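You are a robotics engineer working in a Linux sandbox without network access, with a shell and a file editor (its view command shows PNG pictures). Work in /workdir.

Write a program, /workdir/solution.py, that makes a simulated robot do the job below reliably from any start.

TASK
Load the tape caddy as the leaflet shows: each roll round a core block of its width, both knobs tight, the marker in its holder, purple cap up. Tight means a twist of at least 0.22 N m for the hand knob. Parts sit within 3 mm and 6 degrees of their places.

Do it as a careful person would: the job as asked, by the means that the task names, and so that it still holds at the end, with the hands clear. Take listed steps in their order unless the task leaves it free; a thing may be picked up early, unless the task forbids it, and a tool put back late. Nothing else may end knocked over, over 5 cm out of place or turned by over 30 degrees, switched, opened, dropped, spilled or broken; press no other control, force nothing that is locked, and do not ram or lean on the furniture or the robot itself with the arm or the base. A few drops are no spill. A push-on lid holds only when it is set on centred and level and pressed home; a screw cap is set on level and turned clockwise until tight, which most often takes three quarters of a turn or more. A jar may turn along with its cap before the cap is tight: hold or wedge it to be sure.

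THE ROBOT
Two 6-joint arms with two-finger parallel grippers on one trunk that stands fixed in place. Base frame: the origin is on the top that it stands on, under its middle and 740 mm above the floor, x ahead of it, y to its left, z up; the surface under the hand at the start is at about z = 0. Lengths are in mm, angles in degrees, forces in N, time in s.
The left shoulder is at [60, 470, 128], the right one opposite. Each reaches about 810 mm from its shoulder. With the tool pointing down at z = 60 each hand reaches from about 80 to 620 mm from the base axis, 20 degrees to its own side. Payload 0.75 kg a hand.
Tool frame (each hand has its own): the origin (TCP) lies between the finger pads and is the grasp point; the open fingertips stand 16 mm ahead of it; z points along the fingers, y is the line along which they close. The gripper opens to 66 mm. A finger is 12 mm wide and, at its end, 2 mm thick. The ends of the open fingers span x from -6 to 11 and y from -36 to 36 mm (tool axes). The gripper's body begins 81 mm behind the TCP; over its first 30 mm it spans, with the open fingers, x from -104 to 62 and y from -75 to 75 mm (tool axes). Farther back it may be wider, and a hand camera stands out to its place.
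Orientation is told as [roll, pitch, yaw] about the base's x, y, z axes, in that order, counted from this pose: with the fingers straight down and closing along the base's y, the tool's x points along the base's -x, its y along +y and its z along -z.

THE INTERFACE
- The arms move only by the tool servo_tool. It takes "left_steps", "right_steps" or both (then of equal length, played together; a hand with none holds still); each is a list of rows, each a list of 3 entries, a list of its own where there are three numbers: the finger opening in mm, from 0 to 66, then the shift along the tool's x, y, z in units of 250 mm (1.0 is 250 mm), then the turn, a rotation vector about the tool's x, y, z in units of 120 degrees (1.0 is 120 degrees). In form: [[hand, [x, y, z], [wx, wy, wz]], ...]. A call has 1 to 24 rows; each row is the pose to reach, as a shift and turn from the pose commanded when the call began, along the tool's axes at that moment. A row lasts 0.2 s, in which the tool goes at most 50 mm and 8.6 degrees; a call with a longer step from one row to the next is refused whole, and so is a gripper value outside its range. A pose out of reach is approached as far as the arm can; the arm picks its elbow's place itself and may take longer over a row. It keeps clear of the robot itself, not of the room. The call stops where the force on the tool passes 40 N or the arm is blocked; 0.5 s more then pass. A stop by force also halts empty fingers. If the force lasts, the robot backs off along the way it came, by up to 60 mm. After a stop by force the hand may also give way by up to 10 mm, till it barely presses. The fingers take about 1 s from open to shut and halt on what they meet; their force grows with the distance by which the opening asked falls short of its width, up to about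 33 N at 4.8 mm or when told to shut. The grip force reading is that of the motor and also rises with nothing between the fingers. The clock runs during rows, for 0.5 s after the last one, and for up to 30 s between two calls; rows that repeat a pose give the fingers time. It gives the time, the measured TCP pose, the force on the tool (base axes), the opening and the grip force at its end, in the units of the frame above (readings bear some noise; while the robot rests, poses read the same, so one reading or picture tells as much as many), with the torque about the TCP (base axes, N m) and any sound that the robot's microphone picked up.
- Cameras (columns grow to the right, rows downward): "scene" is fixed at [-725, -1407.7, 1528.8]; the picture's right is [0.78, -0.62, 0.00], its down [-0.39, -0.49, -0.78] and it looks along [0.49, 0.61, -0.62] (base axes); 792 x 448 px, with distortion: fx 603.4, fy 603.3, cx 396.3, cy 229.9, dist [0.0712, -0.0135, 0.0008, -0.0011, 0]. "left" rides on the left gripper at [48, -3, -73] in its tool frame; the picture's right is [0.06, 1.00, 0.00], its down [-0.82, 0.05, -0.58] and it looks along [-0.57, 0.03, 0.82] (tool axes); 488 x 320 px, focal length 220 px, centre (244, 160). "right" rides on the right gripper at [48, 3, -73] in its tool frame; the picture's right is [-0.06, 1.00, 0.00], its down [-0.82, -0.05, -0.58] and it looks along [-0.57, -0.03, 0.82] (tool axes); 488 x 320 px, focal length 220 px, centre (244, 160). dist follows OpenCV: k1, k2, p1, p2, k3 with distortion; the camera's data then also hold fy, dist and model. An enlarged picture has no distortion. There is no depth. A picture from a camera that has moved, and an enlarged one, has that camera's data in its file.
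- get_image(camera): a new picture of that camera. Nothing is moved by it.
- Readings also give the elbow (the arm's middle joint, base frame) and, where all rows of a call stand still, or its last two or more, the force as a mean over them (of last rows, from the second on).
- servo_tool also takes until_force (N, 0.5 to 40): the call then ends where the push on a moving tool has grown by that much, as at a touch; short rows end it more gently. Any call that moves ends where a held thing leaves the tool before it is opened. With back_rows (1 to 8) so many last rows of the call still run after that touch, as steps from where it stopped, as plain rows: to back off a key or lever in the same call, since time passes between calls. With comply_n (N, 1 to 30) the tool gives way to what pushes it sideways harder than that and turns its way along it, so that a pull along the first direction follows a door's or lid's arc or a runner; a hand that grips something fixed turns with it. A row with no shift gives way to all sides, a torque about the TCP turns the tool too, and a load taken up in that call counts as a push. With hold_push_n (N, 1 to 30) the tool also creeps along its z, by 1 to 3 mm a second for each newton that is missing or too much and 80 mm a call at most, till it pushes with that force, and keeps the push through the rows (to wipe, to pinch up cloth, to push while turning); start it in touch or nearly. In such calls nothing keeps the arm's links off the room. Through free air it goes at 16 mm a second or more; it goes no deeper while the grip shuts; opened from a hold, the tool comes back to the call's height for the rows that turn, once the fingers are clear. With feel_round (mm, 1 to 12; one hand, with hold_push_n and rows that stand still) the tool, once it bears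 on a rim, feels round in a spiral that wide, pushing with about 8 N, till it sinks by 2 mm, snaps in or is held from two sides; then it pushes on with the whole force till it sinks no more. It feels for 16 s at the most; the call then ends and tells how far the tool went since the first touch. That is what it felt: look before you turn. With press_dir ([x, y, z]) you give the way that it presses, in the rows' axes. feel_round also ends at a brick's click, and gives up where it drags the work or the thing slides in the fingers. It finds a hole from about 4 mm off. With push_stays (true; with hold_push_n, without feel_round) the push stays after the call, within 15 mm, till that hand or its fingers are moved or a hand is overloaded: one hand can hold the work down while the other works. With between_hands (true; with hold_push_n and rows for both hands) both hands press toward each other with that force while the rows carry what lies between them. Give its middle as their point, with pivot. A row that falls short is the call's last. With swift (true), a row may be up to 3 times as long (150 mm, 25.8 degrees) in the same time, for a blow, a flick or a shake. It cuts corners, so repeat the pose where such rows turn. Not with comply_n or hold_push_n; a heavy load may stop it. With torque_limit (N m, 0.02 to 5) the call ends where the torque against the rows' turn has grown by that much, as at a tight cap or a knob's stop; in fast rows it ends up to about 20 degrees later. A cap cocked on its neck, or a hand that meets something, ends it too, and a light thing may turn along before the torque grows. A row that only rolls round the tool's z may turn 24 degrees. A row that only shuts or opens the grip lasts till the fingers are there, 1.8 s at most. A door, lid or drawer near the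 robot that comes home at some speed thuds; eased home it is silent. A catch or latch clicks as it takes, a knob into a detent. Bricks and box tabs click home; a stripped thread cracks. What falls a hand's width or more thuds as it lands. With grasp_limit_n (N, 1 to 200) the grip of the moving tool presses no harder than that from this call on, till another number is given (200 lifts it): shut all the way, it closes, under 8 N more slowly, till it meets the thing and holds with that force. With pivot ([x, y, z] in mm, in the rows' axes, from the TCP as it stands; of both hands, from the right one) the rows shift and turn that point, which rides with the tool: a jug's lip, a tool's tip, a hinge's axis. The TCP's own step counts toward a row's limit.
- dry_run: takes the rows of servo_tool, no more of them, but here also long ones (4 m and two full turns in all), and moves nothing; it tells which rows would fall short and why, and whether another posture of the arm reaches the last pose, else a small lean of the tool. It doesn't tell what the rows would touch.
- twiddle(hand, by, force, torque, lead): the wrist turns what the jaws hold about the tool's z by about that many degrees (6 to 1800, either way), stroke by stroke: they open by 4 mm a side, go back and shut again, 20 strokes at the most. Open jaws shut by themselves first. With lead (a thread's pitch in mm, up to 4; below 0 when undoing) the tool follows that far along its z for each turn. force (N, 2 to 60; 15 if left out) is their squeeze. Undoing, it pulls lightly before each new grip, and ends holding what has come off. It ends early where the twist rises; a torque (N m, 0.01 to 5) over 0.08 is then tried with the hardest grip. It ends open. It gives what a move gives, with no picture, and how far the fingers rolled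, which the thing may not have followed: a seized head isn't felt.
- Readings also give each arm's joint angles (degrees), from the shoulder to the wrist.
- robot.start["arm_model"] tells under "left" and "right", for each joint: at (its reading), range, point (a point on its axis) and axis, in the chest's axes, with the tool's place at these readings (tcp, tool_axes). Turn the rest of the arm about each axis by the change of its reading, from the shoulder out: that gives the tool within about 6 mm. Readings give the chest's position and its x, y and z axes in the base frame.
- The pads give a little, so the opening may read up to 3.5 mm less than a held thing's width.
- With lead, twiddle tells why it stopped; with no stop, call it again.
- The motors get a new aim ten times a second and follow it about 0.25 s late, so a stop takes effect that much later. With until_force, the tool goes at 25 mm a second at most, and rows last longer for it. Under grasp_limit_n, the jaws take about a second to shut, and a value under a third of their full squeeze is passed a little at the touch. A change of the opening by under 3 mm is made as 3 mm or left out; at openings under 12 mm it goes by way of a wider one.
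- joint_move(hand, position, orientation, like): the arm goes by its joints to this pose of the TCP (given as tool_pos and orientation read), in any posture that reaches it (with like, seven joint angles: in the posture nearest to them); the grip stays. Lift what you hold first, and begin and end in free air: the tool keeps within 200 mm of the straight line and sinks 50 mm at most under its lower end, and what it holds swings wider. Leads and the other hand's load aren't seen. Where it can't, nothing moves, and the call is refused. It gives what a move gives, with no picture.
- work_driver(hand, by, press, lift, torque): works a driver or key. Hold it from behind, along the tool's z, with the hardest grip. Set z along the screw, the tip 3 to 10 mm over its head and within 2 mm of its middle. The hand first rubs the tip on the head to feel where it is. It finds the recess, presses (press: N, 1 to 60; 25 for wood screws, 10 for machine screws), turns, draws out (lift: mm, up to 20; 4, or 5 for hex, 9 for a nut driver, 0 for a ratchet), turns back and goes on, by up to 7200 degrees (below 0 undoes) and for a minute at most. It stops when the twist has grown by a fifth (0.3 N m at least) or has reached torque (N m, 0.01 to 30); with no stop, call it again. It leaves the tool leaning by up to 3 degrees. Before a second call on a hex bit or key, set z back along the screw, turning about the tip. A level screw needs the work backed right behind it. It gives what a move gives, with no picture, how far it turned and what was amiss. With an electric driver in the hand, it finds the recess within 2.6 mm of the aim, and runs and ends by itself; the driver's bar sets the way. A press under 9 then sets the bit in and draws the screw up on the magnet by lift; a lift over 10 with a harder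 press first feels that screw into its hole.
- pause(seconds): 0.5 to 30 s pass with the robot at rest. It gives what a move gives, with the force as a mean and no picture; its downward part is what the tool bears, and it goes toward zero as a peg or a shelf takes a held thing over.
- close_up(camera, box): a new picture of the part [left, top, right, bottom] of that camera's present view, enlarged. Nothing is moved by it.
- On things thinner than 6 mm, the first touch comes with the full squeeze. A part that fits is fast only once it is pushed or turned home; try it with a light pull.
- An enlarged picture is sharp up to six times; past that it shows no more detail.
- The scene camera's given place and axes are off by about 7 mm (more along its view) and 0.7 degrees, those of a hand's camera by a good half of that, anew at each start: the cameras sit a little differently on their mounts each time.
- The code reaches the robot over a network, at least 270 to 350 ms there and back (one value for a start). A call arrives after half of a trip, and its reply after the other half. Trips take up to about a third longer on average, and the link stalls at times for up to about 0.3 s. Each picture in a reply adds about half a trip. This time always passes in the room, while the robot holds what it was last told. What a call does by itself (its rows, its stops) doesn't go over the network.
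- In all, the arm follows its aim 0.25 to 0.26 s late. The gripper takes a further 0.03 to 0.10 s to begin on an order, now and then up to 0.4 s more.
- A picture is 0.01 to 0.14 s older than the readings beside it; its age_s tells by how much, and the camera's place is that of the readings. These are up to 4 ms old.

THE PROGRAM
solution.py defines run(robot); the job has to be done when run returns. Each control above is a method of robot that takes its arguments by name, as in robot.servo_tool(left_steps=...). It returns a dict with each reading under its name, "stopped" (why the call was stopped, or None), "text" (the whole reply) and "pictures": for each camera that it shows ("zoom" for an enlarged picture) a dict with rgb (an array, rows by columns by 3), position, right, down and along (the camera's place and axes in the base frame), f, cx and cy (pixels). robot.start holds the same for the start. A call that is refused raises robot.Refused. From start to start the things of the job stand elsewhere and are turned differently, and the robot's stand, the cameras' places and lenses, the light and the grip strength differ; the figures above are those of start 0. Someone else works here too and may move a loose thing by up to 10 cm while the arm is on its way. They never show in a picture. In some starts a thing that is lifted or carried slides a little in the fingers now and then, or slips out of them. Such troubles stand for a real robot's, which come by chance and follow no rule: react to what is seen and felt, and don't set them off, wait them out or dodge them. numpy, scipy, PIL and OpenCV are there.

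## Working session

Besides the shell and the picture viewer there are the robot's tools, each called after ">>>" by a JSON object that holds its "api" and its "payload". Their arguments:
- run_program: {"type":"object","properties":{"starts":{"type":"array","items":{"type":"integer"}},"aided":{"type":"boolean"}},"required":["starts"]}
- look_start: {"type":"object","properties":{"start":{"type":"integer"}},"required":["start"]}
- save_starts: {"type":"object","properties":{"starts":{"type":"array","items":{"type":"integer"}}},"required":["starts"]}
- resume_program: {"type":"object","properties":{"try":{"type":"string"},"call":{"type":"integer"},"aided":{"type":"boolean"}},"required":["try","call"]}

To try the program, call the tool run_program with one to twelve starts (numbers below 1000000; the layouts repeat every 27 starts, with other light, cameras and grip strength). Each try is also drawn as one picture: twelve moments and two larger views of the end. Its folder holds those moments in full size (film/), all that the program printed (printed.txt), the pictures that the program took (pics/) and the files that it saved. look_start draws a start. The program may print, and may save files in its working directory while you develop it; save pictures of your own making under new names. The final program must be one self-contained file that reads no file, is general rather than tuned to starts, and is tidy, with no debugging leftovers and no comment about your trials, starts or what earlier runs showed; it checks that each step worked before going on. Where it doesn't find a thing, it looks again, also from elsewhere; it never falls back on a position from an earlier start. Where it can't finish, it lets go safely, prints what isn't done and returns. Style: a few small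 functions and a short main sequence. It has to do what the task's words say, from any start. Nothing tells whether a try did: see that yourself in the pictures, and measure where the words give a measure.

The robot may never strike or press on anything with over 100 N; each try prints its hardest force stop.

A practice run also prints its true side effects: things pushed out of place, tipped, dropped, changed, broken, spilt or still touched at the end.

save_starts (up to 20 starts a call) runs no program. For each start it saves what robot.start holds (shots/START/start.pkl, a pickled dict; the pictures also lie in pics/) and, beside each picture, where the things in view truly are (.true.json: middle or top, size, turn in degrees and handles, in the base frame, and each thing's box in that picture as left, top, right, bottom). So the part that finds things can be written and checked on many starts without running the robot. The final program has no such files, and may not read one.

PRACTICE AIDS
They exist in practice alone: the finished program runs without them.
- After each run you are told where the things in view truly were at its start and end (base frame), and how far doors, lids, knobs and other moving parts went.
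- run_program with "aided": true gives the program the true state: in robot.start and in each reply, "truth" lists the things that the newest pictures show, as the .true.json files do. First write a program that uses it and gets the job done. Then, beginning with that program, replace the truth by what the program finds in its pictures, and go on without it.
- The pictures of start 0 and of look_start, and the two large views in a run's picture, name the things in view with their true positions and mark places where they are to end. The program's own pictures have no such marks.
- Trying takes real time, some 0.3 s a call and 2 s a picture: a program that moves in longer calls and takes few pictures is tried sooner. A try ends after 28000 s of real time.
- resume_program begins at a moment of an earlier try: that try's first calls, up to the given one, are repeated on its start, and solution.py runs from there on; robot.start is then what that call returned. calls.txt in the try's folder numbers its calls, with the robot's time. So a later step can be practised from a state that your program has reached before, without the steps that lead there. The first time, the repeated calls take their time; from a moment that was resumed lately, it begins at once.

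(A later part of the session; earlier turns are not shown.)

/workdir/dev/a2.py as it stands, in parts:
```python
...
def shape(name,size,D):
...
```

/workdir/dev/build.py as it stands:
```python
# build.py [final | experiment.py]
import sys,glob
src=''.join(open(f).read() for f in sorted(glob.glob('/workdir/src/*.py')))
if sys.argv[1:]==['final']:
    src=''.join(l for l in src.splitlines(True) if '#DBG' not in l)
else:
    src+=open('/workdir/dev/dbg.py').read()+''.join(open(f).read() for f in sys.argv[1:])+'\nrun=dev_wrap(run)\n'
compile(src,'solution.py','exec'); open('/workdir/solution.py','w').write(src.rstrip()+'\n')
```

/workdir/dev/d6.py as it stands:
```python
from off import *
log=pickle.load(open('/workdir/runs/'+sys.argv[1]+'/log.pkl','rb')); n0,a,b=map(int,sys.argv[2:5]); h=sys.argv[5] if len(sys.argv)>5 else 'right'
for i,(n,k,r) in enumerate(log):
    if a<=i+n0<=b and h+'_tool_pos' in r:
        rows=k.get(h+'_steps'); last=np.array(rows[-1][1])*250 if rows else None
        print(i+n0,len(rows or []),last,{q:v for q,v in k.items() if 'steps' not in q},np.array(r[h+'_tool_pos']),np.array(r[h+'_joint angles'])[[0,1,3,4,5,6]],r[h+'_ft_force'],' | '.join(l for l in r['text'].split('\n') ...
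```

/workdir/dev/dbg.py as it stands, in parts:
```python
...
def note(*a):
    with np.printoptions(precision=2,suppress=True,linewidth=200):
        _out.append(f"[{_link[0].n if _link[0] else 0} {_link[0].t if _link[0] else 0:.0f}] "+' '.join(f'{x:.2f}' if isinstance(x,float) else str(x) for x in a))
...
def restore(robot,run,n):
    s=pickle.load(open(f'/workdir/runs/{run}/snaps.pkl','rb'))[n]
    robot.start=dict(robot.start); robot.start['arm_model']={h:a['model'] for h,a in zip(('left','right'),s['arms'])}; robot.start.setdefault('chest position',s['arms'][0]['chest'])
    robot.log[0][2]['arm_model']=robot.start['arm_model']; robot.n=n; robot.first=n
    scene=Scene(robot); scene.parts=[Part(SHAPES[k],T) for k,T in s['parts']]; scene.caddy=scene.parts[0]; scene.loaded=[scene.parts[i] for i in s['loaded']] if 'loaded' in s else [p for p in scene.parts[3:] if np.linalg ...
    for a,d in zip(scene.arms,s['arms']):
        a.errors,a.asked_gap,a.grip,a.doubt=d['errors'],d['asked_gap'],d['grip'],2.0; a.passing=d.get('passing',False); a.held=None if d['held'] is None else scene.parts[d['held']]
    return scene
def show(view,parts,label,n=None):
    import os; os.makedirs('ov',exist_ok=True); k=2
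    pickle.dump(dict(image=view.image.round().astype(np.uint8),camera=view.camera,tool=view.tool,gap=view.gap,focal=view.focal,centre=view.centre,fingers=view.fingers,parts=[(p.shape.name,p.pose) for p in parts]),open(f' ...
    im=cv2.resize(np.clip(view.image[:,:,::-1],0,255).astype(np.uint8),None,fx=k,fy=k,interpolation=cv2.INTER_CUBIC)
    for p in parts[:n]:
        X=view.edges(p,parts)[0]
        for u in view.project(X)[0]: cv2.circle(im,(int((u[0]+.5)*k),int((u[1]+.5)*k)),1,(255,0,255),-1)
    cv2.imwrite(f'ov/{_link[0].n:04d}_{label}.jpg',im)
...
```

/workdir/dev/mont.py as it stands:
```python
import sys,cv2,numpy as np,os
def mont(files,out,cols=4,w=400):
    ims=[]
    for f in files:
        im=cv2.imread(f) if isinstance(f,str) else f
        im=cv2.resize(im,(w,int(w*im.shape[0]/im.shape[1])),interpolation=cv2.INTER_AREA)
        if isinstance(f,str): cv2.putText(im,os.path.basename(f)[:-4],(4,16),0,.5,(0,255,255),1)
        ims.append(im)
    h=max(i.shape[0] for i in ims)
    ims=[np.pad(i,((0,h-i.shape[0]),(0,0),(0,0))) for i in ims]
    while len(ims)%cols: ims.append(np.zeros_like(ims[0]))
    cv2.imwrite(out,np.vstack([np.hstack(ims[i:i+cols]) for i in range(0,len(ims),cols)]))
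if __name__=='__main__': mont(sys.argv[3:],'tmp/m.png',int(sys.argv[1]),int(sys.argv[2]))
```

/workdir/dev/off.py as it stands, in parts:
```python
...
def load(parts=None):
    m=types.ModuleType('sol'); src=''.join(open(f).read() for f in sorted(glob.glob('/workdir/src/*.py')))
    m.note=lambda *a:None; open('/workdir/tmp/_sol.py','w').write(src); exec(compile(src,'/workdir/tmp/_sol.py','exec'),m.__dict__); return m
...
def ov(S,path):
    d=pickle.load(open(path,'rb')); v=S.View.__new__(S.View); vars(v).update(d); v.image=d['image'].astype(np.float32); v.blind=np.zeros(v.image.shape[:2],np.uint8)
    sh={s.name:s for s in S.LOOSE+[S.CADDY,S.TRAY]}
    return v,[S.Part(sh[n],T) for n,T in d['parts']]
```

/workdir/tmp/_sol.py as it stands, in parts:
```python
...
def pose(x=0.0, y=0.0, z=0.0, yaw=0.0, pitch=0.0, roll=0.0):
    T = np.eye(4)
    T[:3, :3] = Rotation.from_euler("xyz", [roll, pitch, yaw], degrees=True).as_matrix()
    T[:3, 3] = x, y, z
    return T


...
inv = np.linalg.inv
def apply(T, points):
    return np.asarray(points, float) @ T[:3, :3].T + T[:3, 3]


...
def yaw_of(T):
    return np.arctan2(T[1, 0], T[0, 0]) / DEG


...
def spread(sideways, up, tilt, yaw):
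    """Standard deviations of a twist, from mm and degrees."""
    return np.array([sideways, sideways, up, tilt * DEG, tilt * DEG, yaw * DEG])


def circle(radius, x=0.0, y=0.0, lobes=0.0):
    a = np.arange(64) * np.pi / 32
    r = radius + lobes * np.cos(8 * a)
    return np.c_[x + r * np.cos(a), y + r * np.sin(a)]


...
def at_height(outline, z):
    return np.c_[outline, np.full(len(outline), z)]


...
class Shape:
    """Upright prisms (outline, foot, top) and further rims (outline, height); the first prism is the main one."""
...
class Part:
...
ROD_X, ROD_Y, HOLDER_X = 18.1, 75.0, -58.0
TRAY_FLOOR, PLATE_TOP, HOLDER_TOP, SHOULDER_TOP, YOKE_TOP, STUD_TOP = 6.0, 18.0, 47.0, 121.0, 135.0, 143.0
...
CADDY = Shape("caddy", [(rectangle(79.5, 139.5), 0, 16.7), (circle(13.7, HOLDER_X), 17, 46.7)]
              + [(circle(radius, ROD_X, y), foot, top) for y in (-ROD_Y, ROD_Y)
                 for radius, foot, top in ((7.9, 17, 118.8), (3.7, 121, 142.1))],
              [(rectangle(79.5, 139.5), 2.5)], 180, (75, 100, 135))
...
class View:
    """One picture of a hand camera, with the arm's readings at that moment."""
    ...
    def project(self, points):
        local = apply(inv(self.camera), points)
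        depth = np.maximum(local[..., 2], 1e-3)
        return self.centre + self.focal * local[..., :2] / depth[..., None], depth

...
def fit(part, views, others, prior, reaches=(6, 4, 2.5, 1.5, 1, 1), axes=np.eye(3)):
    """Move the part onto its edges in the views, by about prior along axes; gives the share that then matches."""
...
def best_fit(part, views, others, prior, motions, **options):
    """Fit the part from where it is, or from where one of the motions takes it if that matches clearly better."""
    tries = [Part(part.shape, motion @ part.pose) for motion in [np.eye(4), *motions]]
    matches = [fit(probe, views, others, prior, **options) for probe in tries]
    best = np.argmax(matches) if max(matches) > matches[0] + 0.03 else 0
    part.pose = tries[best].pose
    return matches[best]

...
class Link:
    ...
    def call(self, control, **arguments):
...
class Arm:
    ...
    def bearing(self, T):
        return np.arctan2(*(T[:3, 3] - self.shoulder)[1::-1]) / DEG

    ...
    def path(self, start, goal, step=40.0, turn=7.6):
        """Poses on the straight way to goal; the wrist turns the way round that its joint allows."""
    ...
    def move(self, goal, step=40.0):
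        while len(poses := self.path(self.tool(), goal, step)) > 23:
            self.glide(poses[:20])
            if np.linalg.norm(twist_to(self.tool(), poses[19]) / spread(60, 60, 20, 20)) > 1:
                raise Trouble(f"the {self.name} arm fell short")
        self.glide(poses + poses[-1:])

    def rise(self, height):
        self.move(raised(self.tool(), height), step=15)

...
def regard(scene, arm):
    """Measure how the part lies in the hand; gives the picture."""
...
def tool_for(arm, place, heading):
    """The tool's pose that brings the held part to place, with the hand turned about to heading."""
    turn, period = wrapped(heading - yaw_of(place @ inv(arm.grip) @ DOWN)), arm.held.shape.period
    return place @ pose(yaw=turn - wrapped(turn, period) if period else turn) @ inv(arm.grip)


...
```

View /workdir/tmp/m.png

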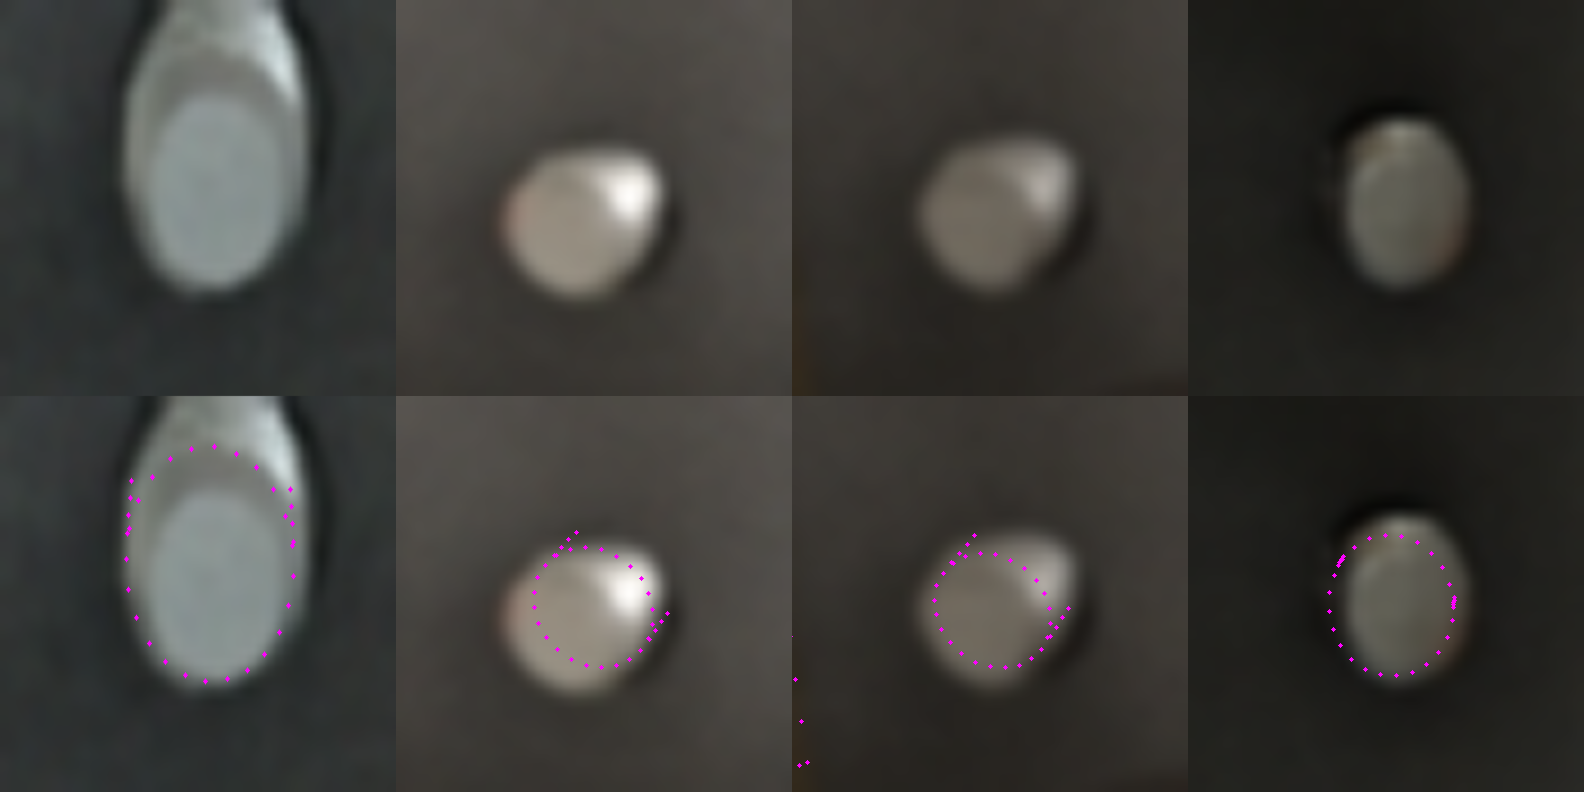

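```bash
cd /workdir/dev && cat > e15.py <<'E'
def zoom(arm,view,point,k):
    c=view.project(np.array([point]))[0][0]; half=np.array([244,160])/k
    c=np.clip(c,half,[488,320]-half)
    r=arm.link.call('close_up',camera=arm.name,box=np.r_[c-half,c+half].round().astype(int).tolist())
    p=r['pictures']['zoom']; note('zoom',p['rgb'].shape,p['f'],p['cx'],p['cy'],np.array(p['along']),list(r['pictures']))
    return View(arm,p)
def run(robot):
    scene=restore(robot,'025_start8',511); L,R=scene.arms; L.rise(30); regard(scene,L)
    spot=pose(ROD_X,ROD_Y,STUD_TOP,0)
    for dx,dy,dz,turn in ((-35,0,28,145),(35,0,28,145),(-30,0,12,145),(0,25,20,145),(-30,0,12,50),(-30,0,12,-40)):
        heading=L.bearing(scene.caddy.pose@spot)+turn
        s=pose(ROD_X+dx,ROD_Y+dy,STUD_TOP+dz,heading+22.5-yaw_of(scene.caddy.pose))
        L.move(tool_for(L,scene.caddy.pose@s,heading))
        v=regard(scene,L); show(v,scene.parts,'wide',1)
        note('truth',L.held.pose[:3,3],[t['centre'] for t in robot.log[-1][2]['truth'] if 'knob' in t['name'] and t['centre'][2]>100])
        for k in (3,6): show(zoom(L,v,(scene.caddy.pose@spot)[:3,3],k),scene.parts,f'zoom{k}',1)
E
cd /workdir && python3 dev/build.py dev/e15.py
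```

```text
(no output)
```

>>> {"api": "resume_program", "payload": {"try": "025_start8", "call": 511, "aided": true}}

```text
start 8: the program ran to its end; ended at 897 s after 26 calls; force stops 0; side effects: caddy knob is still touched; picture: runs/026_start8/film.png
truly, at the start (base frame, mm): caddy base middle [397.0, -16.0, 72.0], turned -89.0 degrees; thick core block middle [242.0, -235.0, 31.0], turned -90.0 degrees; blue court tape middle [237.0, 240.0, 31.0], turned -90.0 degrees; thin core block middle [446.0, -235.0, 19.0], turned -90.0 degrees; green court tape middle [295.0, 360.0, 19.0], turned -90.0 degrees; thick core block middle [310.0, -235.0, 31.0], turned -90.0 degrees; red court tape middle [428.0, 359.0, 31.0], turned -90.0 degrees; thick core block middle [514.0, -235.0, 31.0], turned -90.0 degrees; orange court tape middle [467.0, 239.0, 31.0], turned -90.0 degrees; thin core block middle [378.0, -235.0, 19.0], turned -90.0 degrees; yellow court tape middle [352.0, 240.0, 19.0], turned -90.0 degrees; carrying yoke middle [316.0, -333.0, 13.0], turned -1.0 degrees; chalk marker middle [508.0, -380.0, 65.0], turned -90.0 degrees; hand knob middle [277.0, -400.0, 17.0], turned -113.0 degrees; hand knob middle [396.0, -400.0, 17.0], turned 29.0 degrees; parts tray middle [378.0, -300.0, 13.0], turned -90.0 degrees
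truly, at the end (base frame, mm): caddy base middle [397.0, -16.0, 72.0], turned -89.0 degrees; thick core block middle [414.0, 59.0, 43.0], turned -89.0 degrees; blue court tape middle [415.0, 59.0, 43.0], turned -165.0 degrees; green court tape middle [415.0, -90.0, 31.0], turned -134.0 degrees; thick core block middle [414.0, 60.0, 93.0], turned -89.0 degrees; red court tape middle [414.0, 60.0, 93.0], turned -162.0 degrees; thick core block middle [416.0, -90.0, 68.0], turned -89.0 degrees; orange court tape middle [418.0, -90.0, 68.0], turned -132.0 degrees; thin core block middle [416.0, -90.0, 106.0], turned -89.0 degrees; yellow court tape middle [415.0, -90.0, 106.0], turned -114.0 degrees; carrying yoke middle [414.0, -16.0, 128.0], turned 91.0 degrees; chalk marker middle [509.0, -379.0, 65.0], turned -90.0 degrees; hand knob middle [383.0, 56.0, 169.0], turned -112.0 degrees; hand knob middle [396.0, -399.0, 17.0], turned 29.0 degrees; parts tray middle [379.0, -298.0, 13.0], turned -90.0 degrees; parts tray middle [352.0, 300.0, 8.0], turned -90.0 degrees
```

```bash
cd /workdir && cat runs/026_start8/out.txt | cut -c1-170 | head -40; python3 dev/mont.py 3 560 $(ls runs/026_start8/ov/*wide.jpg runs/026_start8/ov/*zoom*.jpg | sort | sed -n '1,3p;7,9p;16,18p')
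```

```text
[513 874] regard hand knob 0.90 [-0.25  0.28 -0.23 -0.24  0.23 -0.51] 30.70
[515 876] regard hand knob 0.83 [-0.47  0.2   0.64 -0.75 -0.72  0.58] 30.70
[515 876] truth [380.14  54.76 157.37] [[379.0, 54.0, 170.0]]
[516 876] zoom (320, 488, 3) 663.60 445.80 334.70 [-0.06  0.61 -0.79] ['zoom']
[517 876] zoom (320, 488, 3) 1305.40 641.00 503.70 [-0.06  0.61 -0.79] ['zoom']
[519 879] regard hand knob 0.82 [ 0.56 -0.46 -0.12  0.72  0.42 -0.12] 30.70
[519 879] truth [434.53  73.94 183.06] [[433.0, 74.0, 196.0]]
[520 879] zoom (320, 488, 3) 658.80 124.40 424.70 [-0.03  0.57 -0.82] ['zoom']
[521 879] zoom (320, 488, 3) 1310.90 6.00 686.70 [-0.03  0.57 -0.82] ['zoom']
[523 882] regard hand knob 0.85 [-0.02  0.1  -0.04 -0.32  0.25  0.1 ] 30.70
[523 882] truth [383.71  53.7  146.51] [[382.0, 54.0, 159.0]]
[524 882] zoom (320, 488, 3) 658.80 439.90 296.10 [-0.04  0.6  -0.8 ] ['zoom']
[525 882] zoom (320, 488, 3) 1327.10 638.60 434.10 [-0.04  0.6  -0.8 ] ['zoom']
[527 885] regard hand knob 0.85 [-0.07 -0.03 -0.65  0.64 -0.26 -0.14] 30.70
[527 885] truth [415.96  83.63 158.72] [[414.0, 84.0, 171.0]]
[528 885] zoom (320, 488, 3) 658.80 205.10 478.50 [-0.06  0.59 -0.8 ] ['zoom']
[529 885] zoom (320, 488, 3) 1305.40 167.00 794.10 [-0.06  0.59 -0.8 ] ['zoom']
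[531 890] regard hand knob 0.84 [ 0.3   0.13  0.48  0.08  0.56 -0.27] 30.70
[531 890] truth [384.62  55.25 170.44] [[383.0, 56.0, 182.0]]
[532 890] zoom (320, 488, 3) 658.80 248.50 206.40 [ 0.61  0.05 -0.79] ['zoom']
[533 890] zoom (320, 488, 3) 1327.10 253.00 253.40 [ 0.61  0.05 -0.79] ['zoom']
[535 896] regard hand knob 0.87 [ 0.25 -0.06 -0.39  0.33  1.14  0.44] 30.70
[535 896] truth [384.33  56.01 157.04] [[383.0, 56.0, 169.0]]
[536 896] zoom (320, 488, 3) 658.80 73.50 302.10 [ 0.06 -0.55 -0.83] ['zoom']
[537 896] zoom (320, 488, 3) 1310.90 -95.20 442.70 [ 0.06 -0.55 -0.83] ['zoom']
[537 896] max elbow y 300.10
```

View /workdir/tmp/m.png

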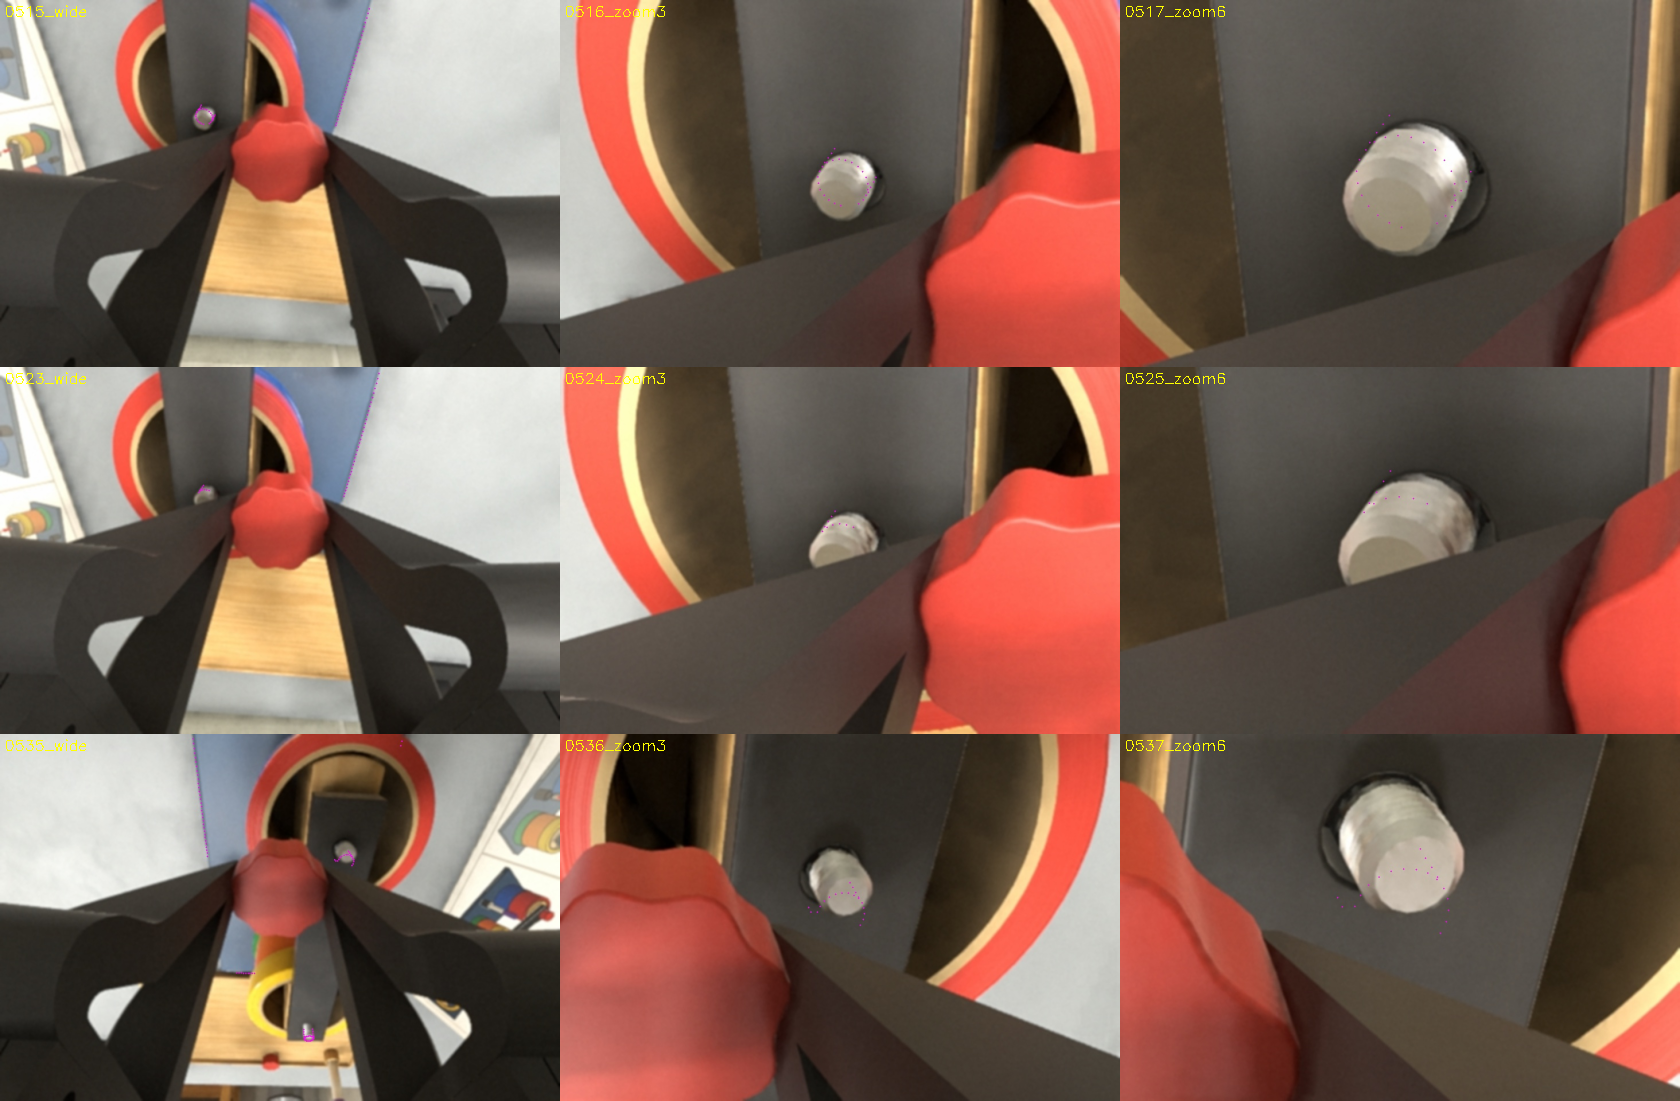

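```bash
cd /workdir/dev && cat > d32.py <<'E'
from off import *
S=load()
def composite(caddy,loaded,stud):
    base=S.CADDY.prisms
    prisms=[p for p in base if p[2]<140]+[(S.circle(stud[0],S.ROD_X,y),121,stud[1]) for y in(-75,75)]
    rims=S.CADDY.rims[-1:]+([(S.circle(stud[2],S.ROD_X,y),143) for y in(-75,75)] if stud[2] else [])
    for part in loaded:
        T=S.inv(caddy)@part.pose
        pl=lambda o:S.apply(T,S.at_height(o,0))[:,:2]
        prisms+=[(pl(o),f+T[2,3],t+T[2,3]) for o,f,t in part.shape.prisms]
        rims+=[(pl(o),z+T[2,3]) for o,z in part.shape.rims[len(part.shape.prisms):]]
    return S.Shape('caddy',prisms,rims,180)
fs=sorted(glob.glob('/workdir/runs/026_start8/ov/*wide.pkl'))
snap=pickle.load(open('/workdir/runs/025_start8/snaps.pkl','rb'))[511]
for stud in((3.7,142.1,0),(4,141.8,2.8)):
  for use in ('yoke','all'):
    print(stud,use)
    for f in fs:
        n=int(os.path.basename(f)[:4]); v,parts=ov(S,f); z3=ov(S,f.replace(f'{n:04d}_wide',f'{n+1:04d}_zoom3'))[0]; z6=ov(S,f.replace(f'{n:04d}_wide',f'{n+2:04d}_zoom6'))[0]
        loaded=[parts[i] for i in snap['loaded'] if use=='all' or parts[i].shape is S.YOKE]; others=[p for p in parts[1:] if p not in loaded]
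        sh=composite(parts[0].pose,loaded,stud); out=[]
        p=S.Part(sh,parts[0].pose)
        for r in(5,2.5): m=S.best_fit(p,[v],others,S.spread(2,1,.3,1),[S.pose(*s) for s in S.circle(r)[::8]])
        at=lambda p:S.apply(p.pose,[S.ROD_X,75,143])-[415.5,59.4,141.2]
        out=[round(m,2),at(p)]
        for z in(z3,z6):
            q=S.Part(sh,p.pose); m=S.fit(q,[v,z],others,S.spread(2,1,.3,1),(2.5,1.5,1,.7,.5,.5)); out+=[round(m,2),at(q)]
        print('  ',n,*out)
E
python3 d32.py
```

```text
(3.7, 142.1, 0) yoke
   515 0.88 [-1.46 -1.56  4.51] 0.85 [-1.6  -1.82  5.19] 0.84 [-1.52 -1.9   4.99]
   519 0.9 [-0.27 -0.4   1.86] 0.89 [-0.07 -0.32  2.2 ] 0.93 [-0.19 -0.42  1.93]
   523 0.92 [-1.26 -2.06  4.16] 0.93 [-1.33 -2.07  4.68] 0.91 [-1.31 -2.12  4.55]
   527 0.87 [ 0.27 -1.4   3.59] 0.89 [ 0.26 -1.33  3.56] 0.92 [ 0.25 -1.32  3.55]
   531 0.85 [-0.98 -0.08  1.43] 0.85 [-0.96 -0.12  1.42] 0.85 [-0.96 -0.12  1.42]
   535 0.77 [-2.39  1.13  3.69] 0.76 [-2.43  1.42  4.81] 0.8 [-2.01  1.34  4.  ]
(3.7, 142.1, 0) all
   515 0.86 [-0.47  0.62  2.14] 0.86 [-0.11  0.54  1.61] 0.82 [-0.29  0.4   1.99]
   519 0.89 [-0.19  0.43  1.4 ] 0.86 [-0.14  0.61  1.42] 0.9 [-0.13  0.2   1.58]
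   523 0.88 [-0.31  0.48  1.94] 0.88 [0.02 0.37 1.54] 0.86 [-0.1   0.11  1.73]
   527 0.92 [0.1  0.48 1.53] 0.95 [0.09 0.11 1.53] 0.94 [0.2  0.29 1.67]
   531 0.85 [-0.88  0.37  1.38] 0.86 [-0.89  0.49  1.48] 0.85 [-0.89  0.38  1.35]
   535 0.81 [-0.88  1.14  1.96] 0.83 [-0.89  1.04  1.96] 0.81 [-0.94  1.07  2.03]
(4, 141.8, 2.8) yoke
   515 0.84 [-1.44 -3.37  4.51] 0.73 [-1.56 -3.63  5.09] 0.72 [-1.61 -3.78  5.13]
   519 0.86 [-0.28 -0.49  1.89] 0.86 [-0.04 -0.57  2.31] 0.88 [-0.1  -0.73  2.06]
   523 0.92 [-1.24 -2.11  4.15] 0.94 [-1.34 -2.09  4.67] 0.93 [-1.29 -2.12  4.54]
   527 0.87 [ 0.25 -1.39  3.56] 0.92 [ 0.3  -1.21  3.55] 0.94 [ 0.3  -1.2   3.61]
   531 0.84 [-1.   -0.04  1.43] 0.84 [-0.96 -0.11  1.41] 0.84 [-0.96 -0.11  1.41]
   535 0.77 [-2.08  1.12  3.59] 0.82 [-1.68  1.21  3.59] 0.81 [-1.56  1.15  3.39]
(4, 141.8, 2.8) all
   515 0.84 [-0.42  0.62  2.08] 0.83 [-0.17  0.7   1.67] 0.79 [-0.36  0.54  1.99]
   519 0.91 [-0.06  0.23  1.36] 0.85 [-0.13  0.64  1.41] 0.86 [-0.13  0.06  1.62]
   523 0.89 [-0.31  0.47  1.94] 0.89 [0.03 0.36 1.52] 0.86 [-0.09  0.11  1.74]
   527 0.92 [0.12 0.41 1.52] 0.92 [ 0.1  -0.42  1.5 ] 0.89 [0.1  0.44 1.5 ]
   531 0.85 [-0.88  0.37  1.38] 0.87 [-0.89  0.49  1.48] 0.85 [-0.88  0.38  1.35]
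   535 0.8 [-0.91  1.11  2.01] 0.84 [-0.98  0.96  2.02] 0.82 [-1.02  0.98  2.17]
```

```bash
cd /workdir/dev && cat > d33.py <<'E'
from off import *
import re
for run in sys.argv[1:]:
    log=pickle.load(open('/workdir/runs/'+run+'/log.pkl','rb')); snaps=pickle.load(open('/workdir/runs/'+run+'/snaps.pkl','rb'))
    n0=min(snaps)-1 if False else 0
    for n,s in sorted(snaps.items()):
        if s['label'] in('settled','lowered'):
            a=[a for a in s['arms'] if a['held'] is not None][0]; name,T=s['parts'][a['held']]; C=s['parts'][0][1]
            out=[]
            for m in ((n,) if s['label']=='settled' else (n,n+1,n+3)):
                tr=log[m][2].get('truth',[]); cad=[t for t in tr if t['name']=='caddy base']
                cand=[t for t in tr if name.split()[-1][:4] in t['name'] and name.split()[0] in t['name']]
                if not cad or not cand: out.append(None); continue
                t=min(cand,key=lambda t:np.linalg.norm(np.array(t['centre'])-T[:3,3]))
                yaw=np.arctan2(C[1,0],C[0,0]); R=np.array([[np.cos(yaw),np.sin(yaw)],[-np.sin(yaw),np.cos(yaw)]])
                out.append((R@(np.array(t['centre'][:2])-cad[0]['centre'][:2]),t['tilt']))
            rel=(np.linalg.inv(C)@T)[:2,3]; spot=np.array([18.1 if rel[0]>0 else -58,75*np.round(rel[1]/75)])
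            print(run,n,s['label'],name,'believed',rel-spot,'true',*[None if o is None else f'{o[0]-spot} t{o[1]}' for o in out])
E
python3 d33.py 025_start3 025_start8 | grep -E "tape|yoke|marker"; python3 d6.py 025_start3 0 150 158 left | cut -c1-150
```

```text
025_start3 155 settled blue tape believed [ 0.3  -1.04] true [-0.64 -1.24] t0
025_start3 168 settled blue tape believed [ 0.7  -0.12] true [-0.68 -1.23] t0
025_start3 172 lowered blue tape believed [ 0.01 -0.52] true [-0.68 -1.23] t0 [-2.58 -0.06] t0 [-2.5   0.94] t0
025_start3 215 settled green tape believed [-0.25  0.12] true [-0.21  2.22] t1
025_start3 217 lowered green tape believed [ 0.45 -0.2 ] true [0.79 2.14] t0 [0.7  1.14] t0 [-1.38  0.31] t0
025_start3 329 settled red tape believed [-0.05  0.28] true [0.68 0.63] t0
025_start3 331 lowered red tape believed [ 0.67 -1.16] true [ 0.5  -1.36] t1 [-0.4  -0.27] t0 [-0.4  -0.27] t0
025_start3 391 settled orange tape believed [-0.83 -0.39] true [0.59 1.11] t1
025_start3 392 lowered orange tape believed [ 1.07 -0.91] true [2.58 0.94] t0 [1.58 1.02] t0 [1.58 1.02] t0
025_start3 468 settled yellow tape believed [-0.29  0.01] true [1.66 0.07] t1
025_start3 469 lowered yellow tape believed [-0.26  0.79] true [1.75 1.07] t1 [1.75 1.07] t0 [1.75 1.07] t0
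025_start3 493 settled yoke believed [-0.32 -0.16] true [0.01 0.38] t0
025_start3 494 lowered yoke believed [-0.45  0.13] true [0.01 0.38] t1 [0.01 0.38] t0 [0.01 0.38] t0
025_start3 735 settled marker believed [-0.43 -0.04] true [ 0.79 -0.8 ] t1
025_start3 736 lowered marker believed [-0.53  1.  ] true [0.86 0.2 ] t2 [-0.21 -0.73] t0 [-0.21 -0.73] t0
025_start8 166 settled blue tape believed [ 0.06 -0.49] true [ 0.25 -0.32] t0
025_start8 167 lowered blue tape believed [ 1.49 -1.43] true [ 2.25 -0.35] t0 [ 2.25 -0.35] t0 [ 1.25 -0.34] t0
025_start8 211 settled green tape believed [ 0.95 -0.64] true [-0.35 -0.31] t0
025_start8 214 lowered green tape believed [1.49 0.87] true [0.67 0.68] t0 [-0.33  0.69] t0 [-1.33  0.71] t0
025_start8 311 settled red tape believed [-0.38  0.11] true [0.71 1.58] t1
025_start8 312 lowered red tape believed [-0.08 -0.9 ] true [1.69 0.55] t0 [0.69 0.58] t0 [0.69 0.58] t0
025_start8 360 settled orange tape believed [-0.54 -0.68] true [-0.51 -0.34] t1
025_start8 362 lowered orange tape believed [1.19 0.75] true [1.51 0.62] t0 [1.51 0.62] t0 [1.51 0.62] t0
025_start8 432 settled yellow tape believed [-0.68 -0.35] true [-0.57 -0.36] t1
025_start8 434 lowered yellow tape believed [-1.42  1.38] true [-1.55  0.66] t1 [-1.55  0.66] t0 [-1.55  0.66] t0
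025_start8 460 settled yoke believed [ 0.5  -0.45] true [-0.1  -0.35] t1
025_start8 463 lowered yoke believed [-0.57 -0.28] true [-1.1  -0.33] t0 [-1.1  -0.33] t0 [-1.1  -0.33] t0
150 8 [-0.15 -1.78  0.6 ] {} [361.3  72.3 118. ] [ 48.9  19.8  86.1  11.3  59.5 -39.5] [1.4, -0.1, 1.3] 
151 8 [ 0.47  1.25 -0.1 ] {} [362.1  73.9 115.3] [ 48.8  20.1  86.1  11.1  59.6 -39.9] [-0.8, 0.9, 0.4] 
152 8 [-1.1   0.58 -1.59] {} [361.9  72.6 118.3] [ 48.8  19.8  86.   11.4  59.6 -39.9] [-1.4, 0.5, -0.2] 
153 8 [0.39 0.8  0.15] {} [364.   74.5 118.6] [ 48.3  19.7  86.3  12.   59.3 -40.6] [0.3, -0.6, 1.5] 
154 8 [-0.67 -0.81  0.69] {} [363.5  72.5 117.4] [ 48.7  20.1  85.8  11.5  59.5 -39.8] [0.4, -0.4, 0.8] 
156 15 [19.16 -1.58 56.04] {'until_force': 11} [362.3  70.  108.9] [ 49.   20.5  86.9  11.8  57.5 -40.3] [-2.7, 2.8, -1.7] stopped in row 5 (left hand
157 13 [19.19 -0.3  47.06] {'until_force': 15} [364.   69.6 108. ] [ 48.8  20.5  87.2  11.9  56.6 -40.4] [-2.6, 2.0, -0.3] stopped in row 5 (left hand
```

```bash
cd /workdir/dev && for r in "025_start3 172 175 left" "025_start3 217 220 right" "025_start3 331 334 left" "025_start8 167 170 left" "025_start8 214 217 right" "025_start8 312 315 left"; do set -- $r; python3 d6.py $1 0 $2 $3 $4 | cut -c1-140; python3 - <<E
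import pickle
log=pickle.load(open('/workdir/runs/$1/log.pkl','rb'))
for i in range($2,$3+1): print('     ',log[i][2].get('$4_finger_gap'),[t['centre'] for t in log[i][2].get('truth',[]) if ('tape' in t['name'] and abs(t['centre'][1])<100) or 'caddy b' in t['name']])
E
done
```

```text
172 2 [-1.83 -0.08 -4.65] {} [361.8  74.1  60.2] [ 46.8  23.3  93.2  19.7  49.2 -49.4] [-3.3, 4.2, 7.3] 
173 2 [ 0. -0.  0.] {} [356.8  72.9  60.1] [ 47.2  23.3  93.2  19.8  49.8 -49.7] [-4.4, 3.4, 5.1] 
174 5 [-10.87  -0.74 -27.94] {} [357.4  78.   73.3] [ 46.7  22.3  91.8  18.9  53.5 -47.9] [0.7, 0.0, -3.8] 
175 6 [-36.28  -4.74 -98.61] {} [360.6  77.7 177.2] [ 46.7  17.2  79.   15.6  70.2 -41.1] [1.9, -1.1, -3.5] 
      13.5 [[396.0, 3.0, 72.0], [407.0, 78.0, 43.0]]
      23.1 [[396.0, 3.0, 72.0], [405.0, 79.0, 43.0]]
      24.7 [[396.0, 3.0, 72.0], [405.0, 80.0, 43.0]]
      24.7 [[396.0, 3.0, 72.0], [405.0, 80.0, 43.0]]
217 2 [-2.22 -0.23 -4.5 ] {} [374.6 -68.5  38.7] [ 44.8  26.5  93.9  27.   44.4 -68.5] [1.3, -0.3, 4.0] 
218 2 [ 0. -0. -0.] {} [370.  -67.   37.4] [ 45.4  26.5  94.   26.4  44.5 -68.3] [0.6, 1.2, 1.8] 
219 5 [-13.05  -1.45 -27.14] {} [368.9 -69.1  52.7] [ 45.3  25.4  92.1  24.4  48.8 -65.4] [0.2, 0.7, -2.7] 
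220 7 [ -53.54   -2.97 -117.26] {} [369.9 -70.1 182. ] [ 45.   17.9  78.3  20.   68.3 -55.8] [0.4, 0.4, -4.4] 
      14.8 [[396.0, 3.0, 72.0], [405.0, 80.0, 43.0], [421.0, -68.0, 31.0]]
      25.7 [[396.0, 3.0, 72.0], [405.0, 80.0, 43.0], [421.0, -69.0, 31.0]]
      25.7 [[396.0, 3.0, 72.0], [405.0, 80.0, 43.0], [419.0, -70.0, 31.0]]
      25.7 [[396.0, 3.0, 72.0], [405.0, 80.0, 43.0], [419.0, -70.0, 31.0]]
331 2 [-1.63  0.13 -4.73] {} [364.4  73.4 110.5] [ 48.3  19.9  87.7  12.6  57.  -41.5] [0.0, 0.5, 2.4] 
332 2 [ 0. -0.  0.] {} [364.6  73.3 110.6] [ 48.3  19.9  87.7  12.6  57.  -41.5] [1.0, -2.3, 1.6] 
333 5 [ -9.85   0.8  -28.33] {} [362.2  75.7 127.3] [ 48.3  19.5  84.6  12.   62.2 -40.6] [0.1, -0.6, -5.0] 
334 4 [-15.8    0.43 -49.33] {} [364.   75.2 179.2] [ 48.3  18.2  76.6  10.9  71.5 -38.1] [0.5, -1.3, -2.9] 
      11.2 [[396.0, 3.0, 72.0], [405.0, 79.0, 43.0], [419.0, -70.0, 31.0], [408.0, 78.0, 94.0]]
      22.4 [[396.0, 3.0, 72.0], [405.0, 79.0, 43.0], [419.0, -70.0, 31.0], [407.0, 79.0, 93.0]]
      22.4 [[396.0, 3.0, 72.0], [405.0, 79.0, 43.0], [419.0, -70.0, 31.0], [407.0, 79.0, 93.0]]
      22.4 [[396.0, 3.0, 72.0], [405.0, 79.0, 43.0], [419.0, -70.0, 31.0], [407.0, 79.0, 93.0]]
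167 16 [18.21 -3.07 57.09] {'until_force': 11} [369.9  54.8  63.6] [ 49.1  26.8  85.9  13.7  52.8 -50. ] [0.6, -0.9, 1.9] 
168 2 [-0.  0.  0.] {} [366.4  52.1  63.1] [ 49.6  26.8  86.   13.5  52.6 -50.1] [1.5, -1.0, 2.2] 
169 5 [ -9.26   1.73 -28.49] {} [365.1  55.8  75.2] [ 49.4  26.4  84.   13.   57.  -48.9] [0.7, -0.4, -4.0] 
170 6 [ -30.48    2.86 -101.29] {} [367.1  58.  180.3] [ 49.3  21.9  70.5  10.5  74.5 -43.5] [1.0, -0.4, -4.7] 
      13.2 [[397.0, -16.0, 72.0], [416.0, 59.0, 43.0]]
      24.4 [[397.0, -16.0, 72.0], [416.0, 59.0, 43.0]]
      24.4 [[397.0, -16.0, 72.0], [415.0, 59.0, 43.0]]
      24.4 [[397.0, -16.0, 72.0], [415.0, 59.0, 43.0]]
214 2 [-2.29  0.26 -4.44] {} [373.9 -90.   39. ] [ 42.   24.2  98.3  31.2  44.1 -65.7] [-0.1, -1.2, 7.2] 
215 2 [ 0. -0.  0.] {} [369.3 -88.6  38.9] [ 42.5  24.2  98.3  31.1  44.7 -66. ] [-3.1, -2.3, 3.2] 
216 5 [-13.57   1.71 -26.7 ] {} [367.7 -91.7  51.9] [ 42.6  22.8  97.1  28.5  47.8 -63.5] [0.8, -0.5, -4.3] 
217 7 [ -56.9     8.15 -118.46] {} [366.2 -93.5 183.1] [ 42.5  14.3  83.6  22.4  67.9 -52.4] [1.4, 0.7, -3.4] 
      14.9 [[397.0, -16.0, 72.0], [415.0, 59.0, 43.0], [417.0, -90.0, 31.0]]
      24.8 [[397.0, -16.0, 72.0], [415.0, 59.0, 43.0], [416.0, -90.0, 31.0]]
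      25.8 [[397.0, -16.0, 72.0], [415.0, 59.0, 43.0], [415.0, -90.0, 31.0]]
      25.8 [[397.0, -16.0, 72.0], [415.0, 59.0, 43.0], [415.0, -90.0, 31.0]]
312 15 [17.85 -2.   55.81] {'until_force': 11} [370.6  57.9 112.9] [ 48.9  23.5  81.3  12.3  60.9 -47.6] [1.5, -0.9, 4.8] 
313 2 [ 0. -0. -0.] {} [369.9  57.3 112.4] [ 48.9  23.6  81.3  12.6  60.9 -48.1] [0.1, -0.2, 2.2] 
314 5 [ -9.22   1.38 -28.52] {} [371.   58.6 128.8] [ 48.9  23.6  77.8  11.6  65.7 -46.4] [-1.4, 1.8, -3.3] 
315 4 [-15.02   1.6  -50.04] {} [369.7  58.7 176.9] [ 48.9  22.5  70.2  11.1  74.6 -44. ] [0.5, -0.1, -4.5] 
      11.3 [[397.0, -16.0, 72.0], [415.0, 59.0, 43.0], [415.0, -90.0, 31.0], [415.0, 60.0, 93.0]]
      22.5 [[397.0, -16.0, 72.0], [415.0, 59.0, 43.0], [415.0, -90.0, 31.0], [414.0, 60.0, 93.0]]
      22.5 [[397.0, -16.0, 72.0], [415.0, 59.0, 43.0], [415.0, -90.0, 31.0], [414.0, 60.0, 93.0]]
      22.5 [[397.0, -16.0, 72.0], [415.0, 59.0, 43.0], [415.0, -90.0, 31.0], [414.0, 60.0, 93.0]]
```

```bash
cd /workdir && grep -h -E "placed .* tape" runs/*/out.txt | sed -E 's/^\[[0-9 ]*\] placed //; s/ +/ /g' | sort | cut -c1-60
```

```text
blue tape 0.92 [-0.72 -1.79 -1.38 0.33 -0.67 0. ]
blue tape 0.94 [-2.16 -1.14 -0.82 -0.55 0.61 -0. ]
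blue tape 0.95 [ 0.59 -2.11 -0.41 -0.34 -0.21 -0. ]
blue tape 0.95 [ 0.84 -0.75 -0.09 -0.48 1.01 -0. ]
blue tape 0.95 [-0.17 -1.75 -0.49 -0.26 0.07 -0. ]
blue tape 0.96 [ 0.87 -0.45 -0.18 -0.53 0.67 -0. ]
blue tape 0.96 [-0.38 -0.69 0.8 -0.4 0.75 0. ]
blue tape 0.96 [-2.45 -0.67 0.28 -0.57 1.04 0. ]
blue tape 0.96 [-2.95 -0.93 0.35 -0.33 0.93 -0. ]
blue tape 0.97 [-0.3 0.1 1.59 -0.5 0.56 0. ]
blue tape 0.98 [ 0.58 -0.09 0.62 -0.79 0.69 -0. ]
green tape 0.91 [-0.36 1.08 -0.19 0.24 -0.13 0. ]
green tape 0.93 [ 0.44 0.68 -0.13 0.1 -0.18 0. ]
green tape 0.93 [-0.07 1.03 -0.09 0.28 -0.08 0. ]
green tape 0.93 [-0.27 0.2 -0.75 0.1 -0.23 0. ]
green tape 0.93 [-1.32 0.39 -0.83 0.21 -1.12 -0. ]
green tape 0.94 [-1.43 -0.15 -0.77 0.5 -0.51 -0. ]
green tape 0.94 [-1.77 0.5 -0.81 -0.17 -0.3 -0. ]
green tape 0.95 [-0.82 0.36 1.23 0.53 0.19 -0. ]
green tape 0.95 [-1.04 0.83 -0.34 -0.11 -0.18 -0. ]
orange tape 0.26 [-0.75 -1.29 -5.04 -2.24 -0.33 0. ]
orange tape 0.90 [-1.8 1.04 0.37 0.22 1.5 -0. ]
orange tape 0.91 [-1.47 1.27 0.96 0.31 1.84 0. ]
orange tape 0.94 [-0.44 -0.05 0.49 -0.02 1.09 0. ]
orange tape 0.94 [-0.87 0.87 0.99 0.35 1.4 -0. ]
orange tape 0.95 [ 0.87 0.62 0.14 0.42 0.77 -0. ]
orange tape 0.95 [0.46 0.68 0.57 0.64 1.07 0. ]
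orange tape 0.96 [0.51 0.75 0.31 0.53 1.03 0. ]
red tape 0.96 [ 0.85 -2.15 -0.05 -0.12 0.11 0. ]
red tape 0.96 [-2.36 -0.22 -0.33 -0.58 0.58 -0. ]
red tape 0.97 [ 0.57 -2.27 -1.2 -0.23 0.45 -0. ]
red tape 0.97 [ 0.57 0.01 -1.2 -0.27 0.49 0. ]
red tape 0.98 [-0.19 -0.19 1.37 -0.19 0.27 -0. ]
red tape 0.98 [-0.72 -0.9 -0.32 -0.06 0.25 0. ]
red tape 0.98 [-0.83 -1.28 -0.2 -0.54 0.49 0. ]
red tape 0.98 [-1.13 -0.16 0.28 -0.18 0.13 0. ]
yellow tape 0.95 [-0.35 0.92 0.78 1. 1.19 0. ]
yellow tape 0.96 [ 0.18 1.22 0.75 0.95 0.82 -0. ]
yellow tape 0.96 [-0.12 1.79 0.28 1.02 1.08 -0. ]
yellow tape 0.96 [-0.42 1.48 0.79 0.74 0.86 0. ]
yellow tape 0.98 [ 0.34 0.92 0.05 -0.16 0.27 -0. ]
yellow tape 0.98 [ 1.54 -0.17 0.18 0.27 0.54 -0. ]
yellow tape 0.98 [-1.08 1. 0.15 -0.25 0.15 0. ]
```

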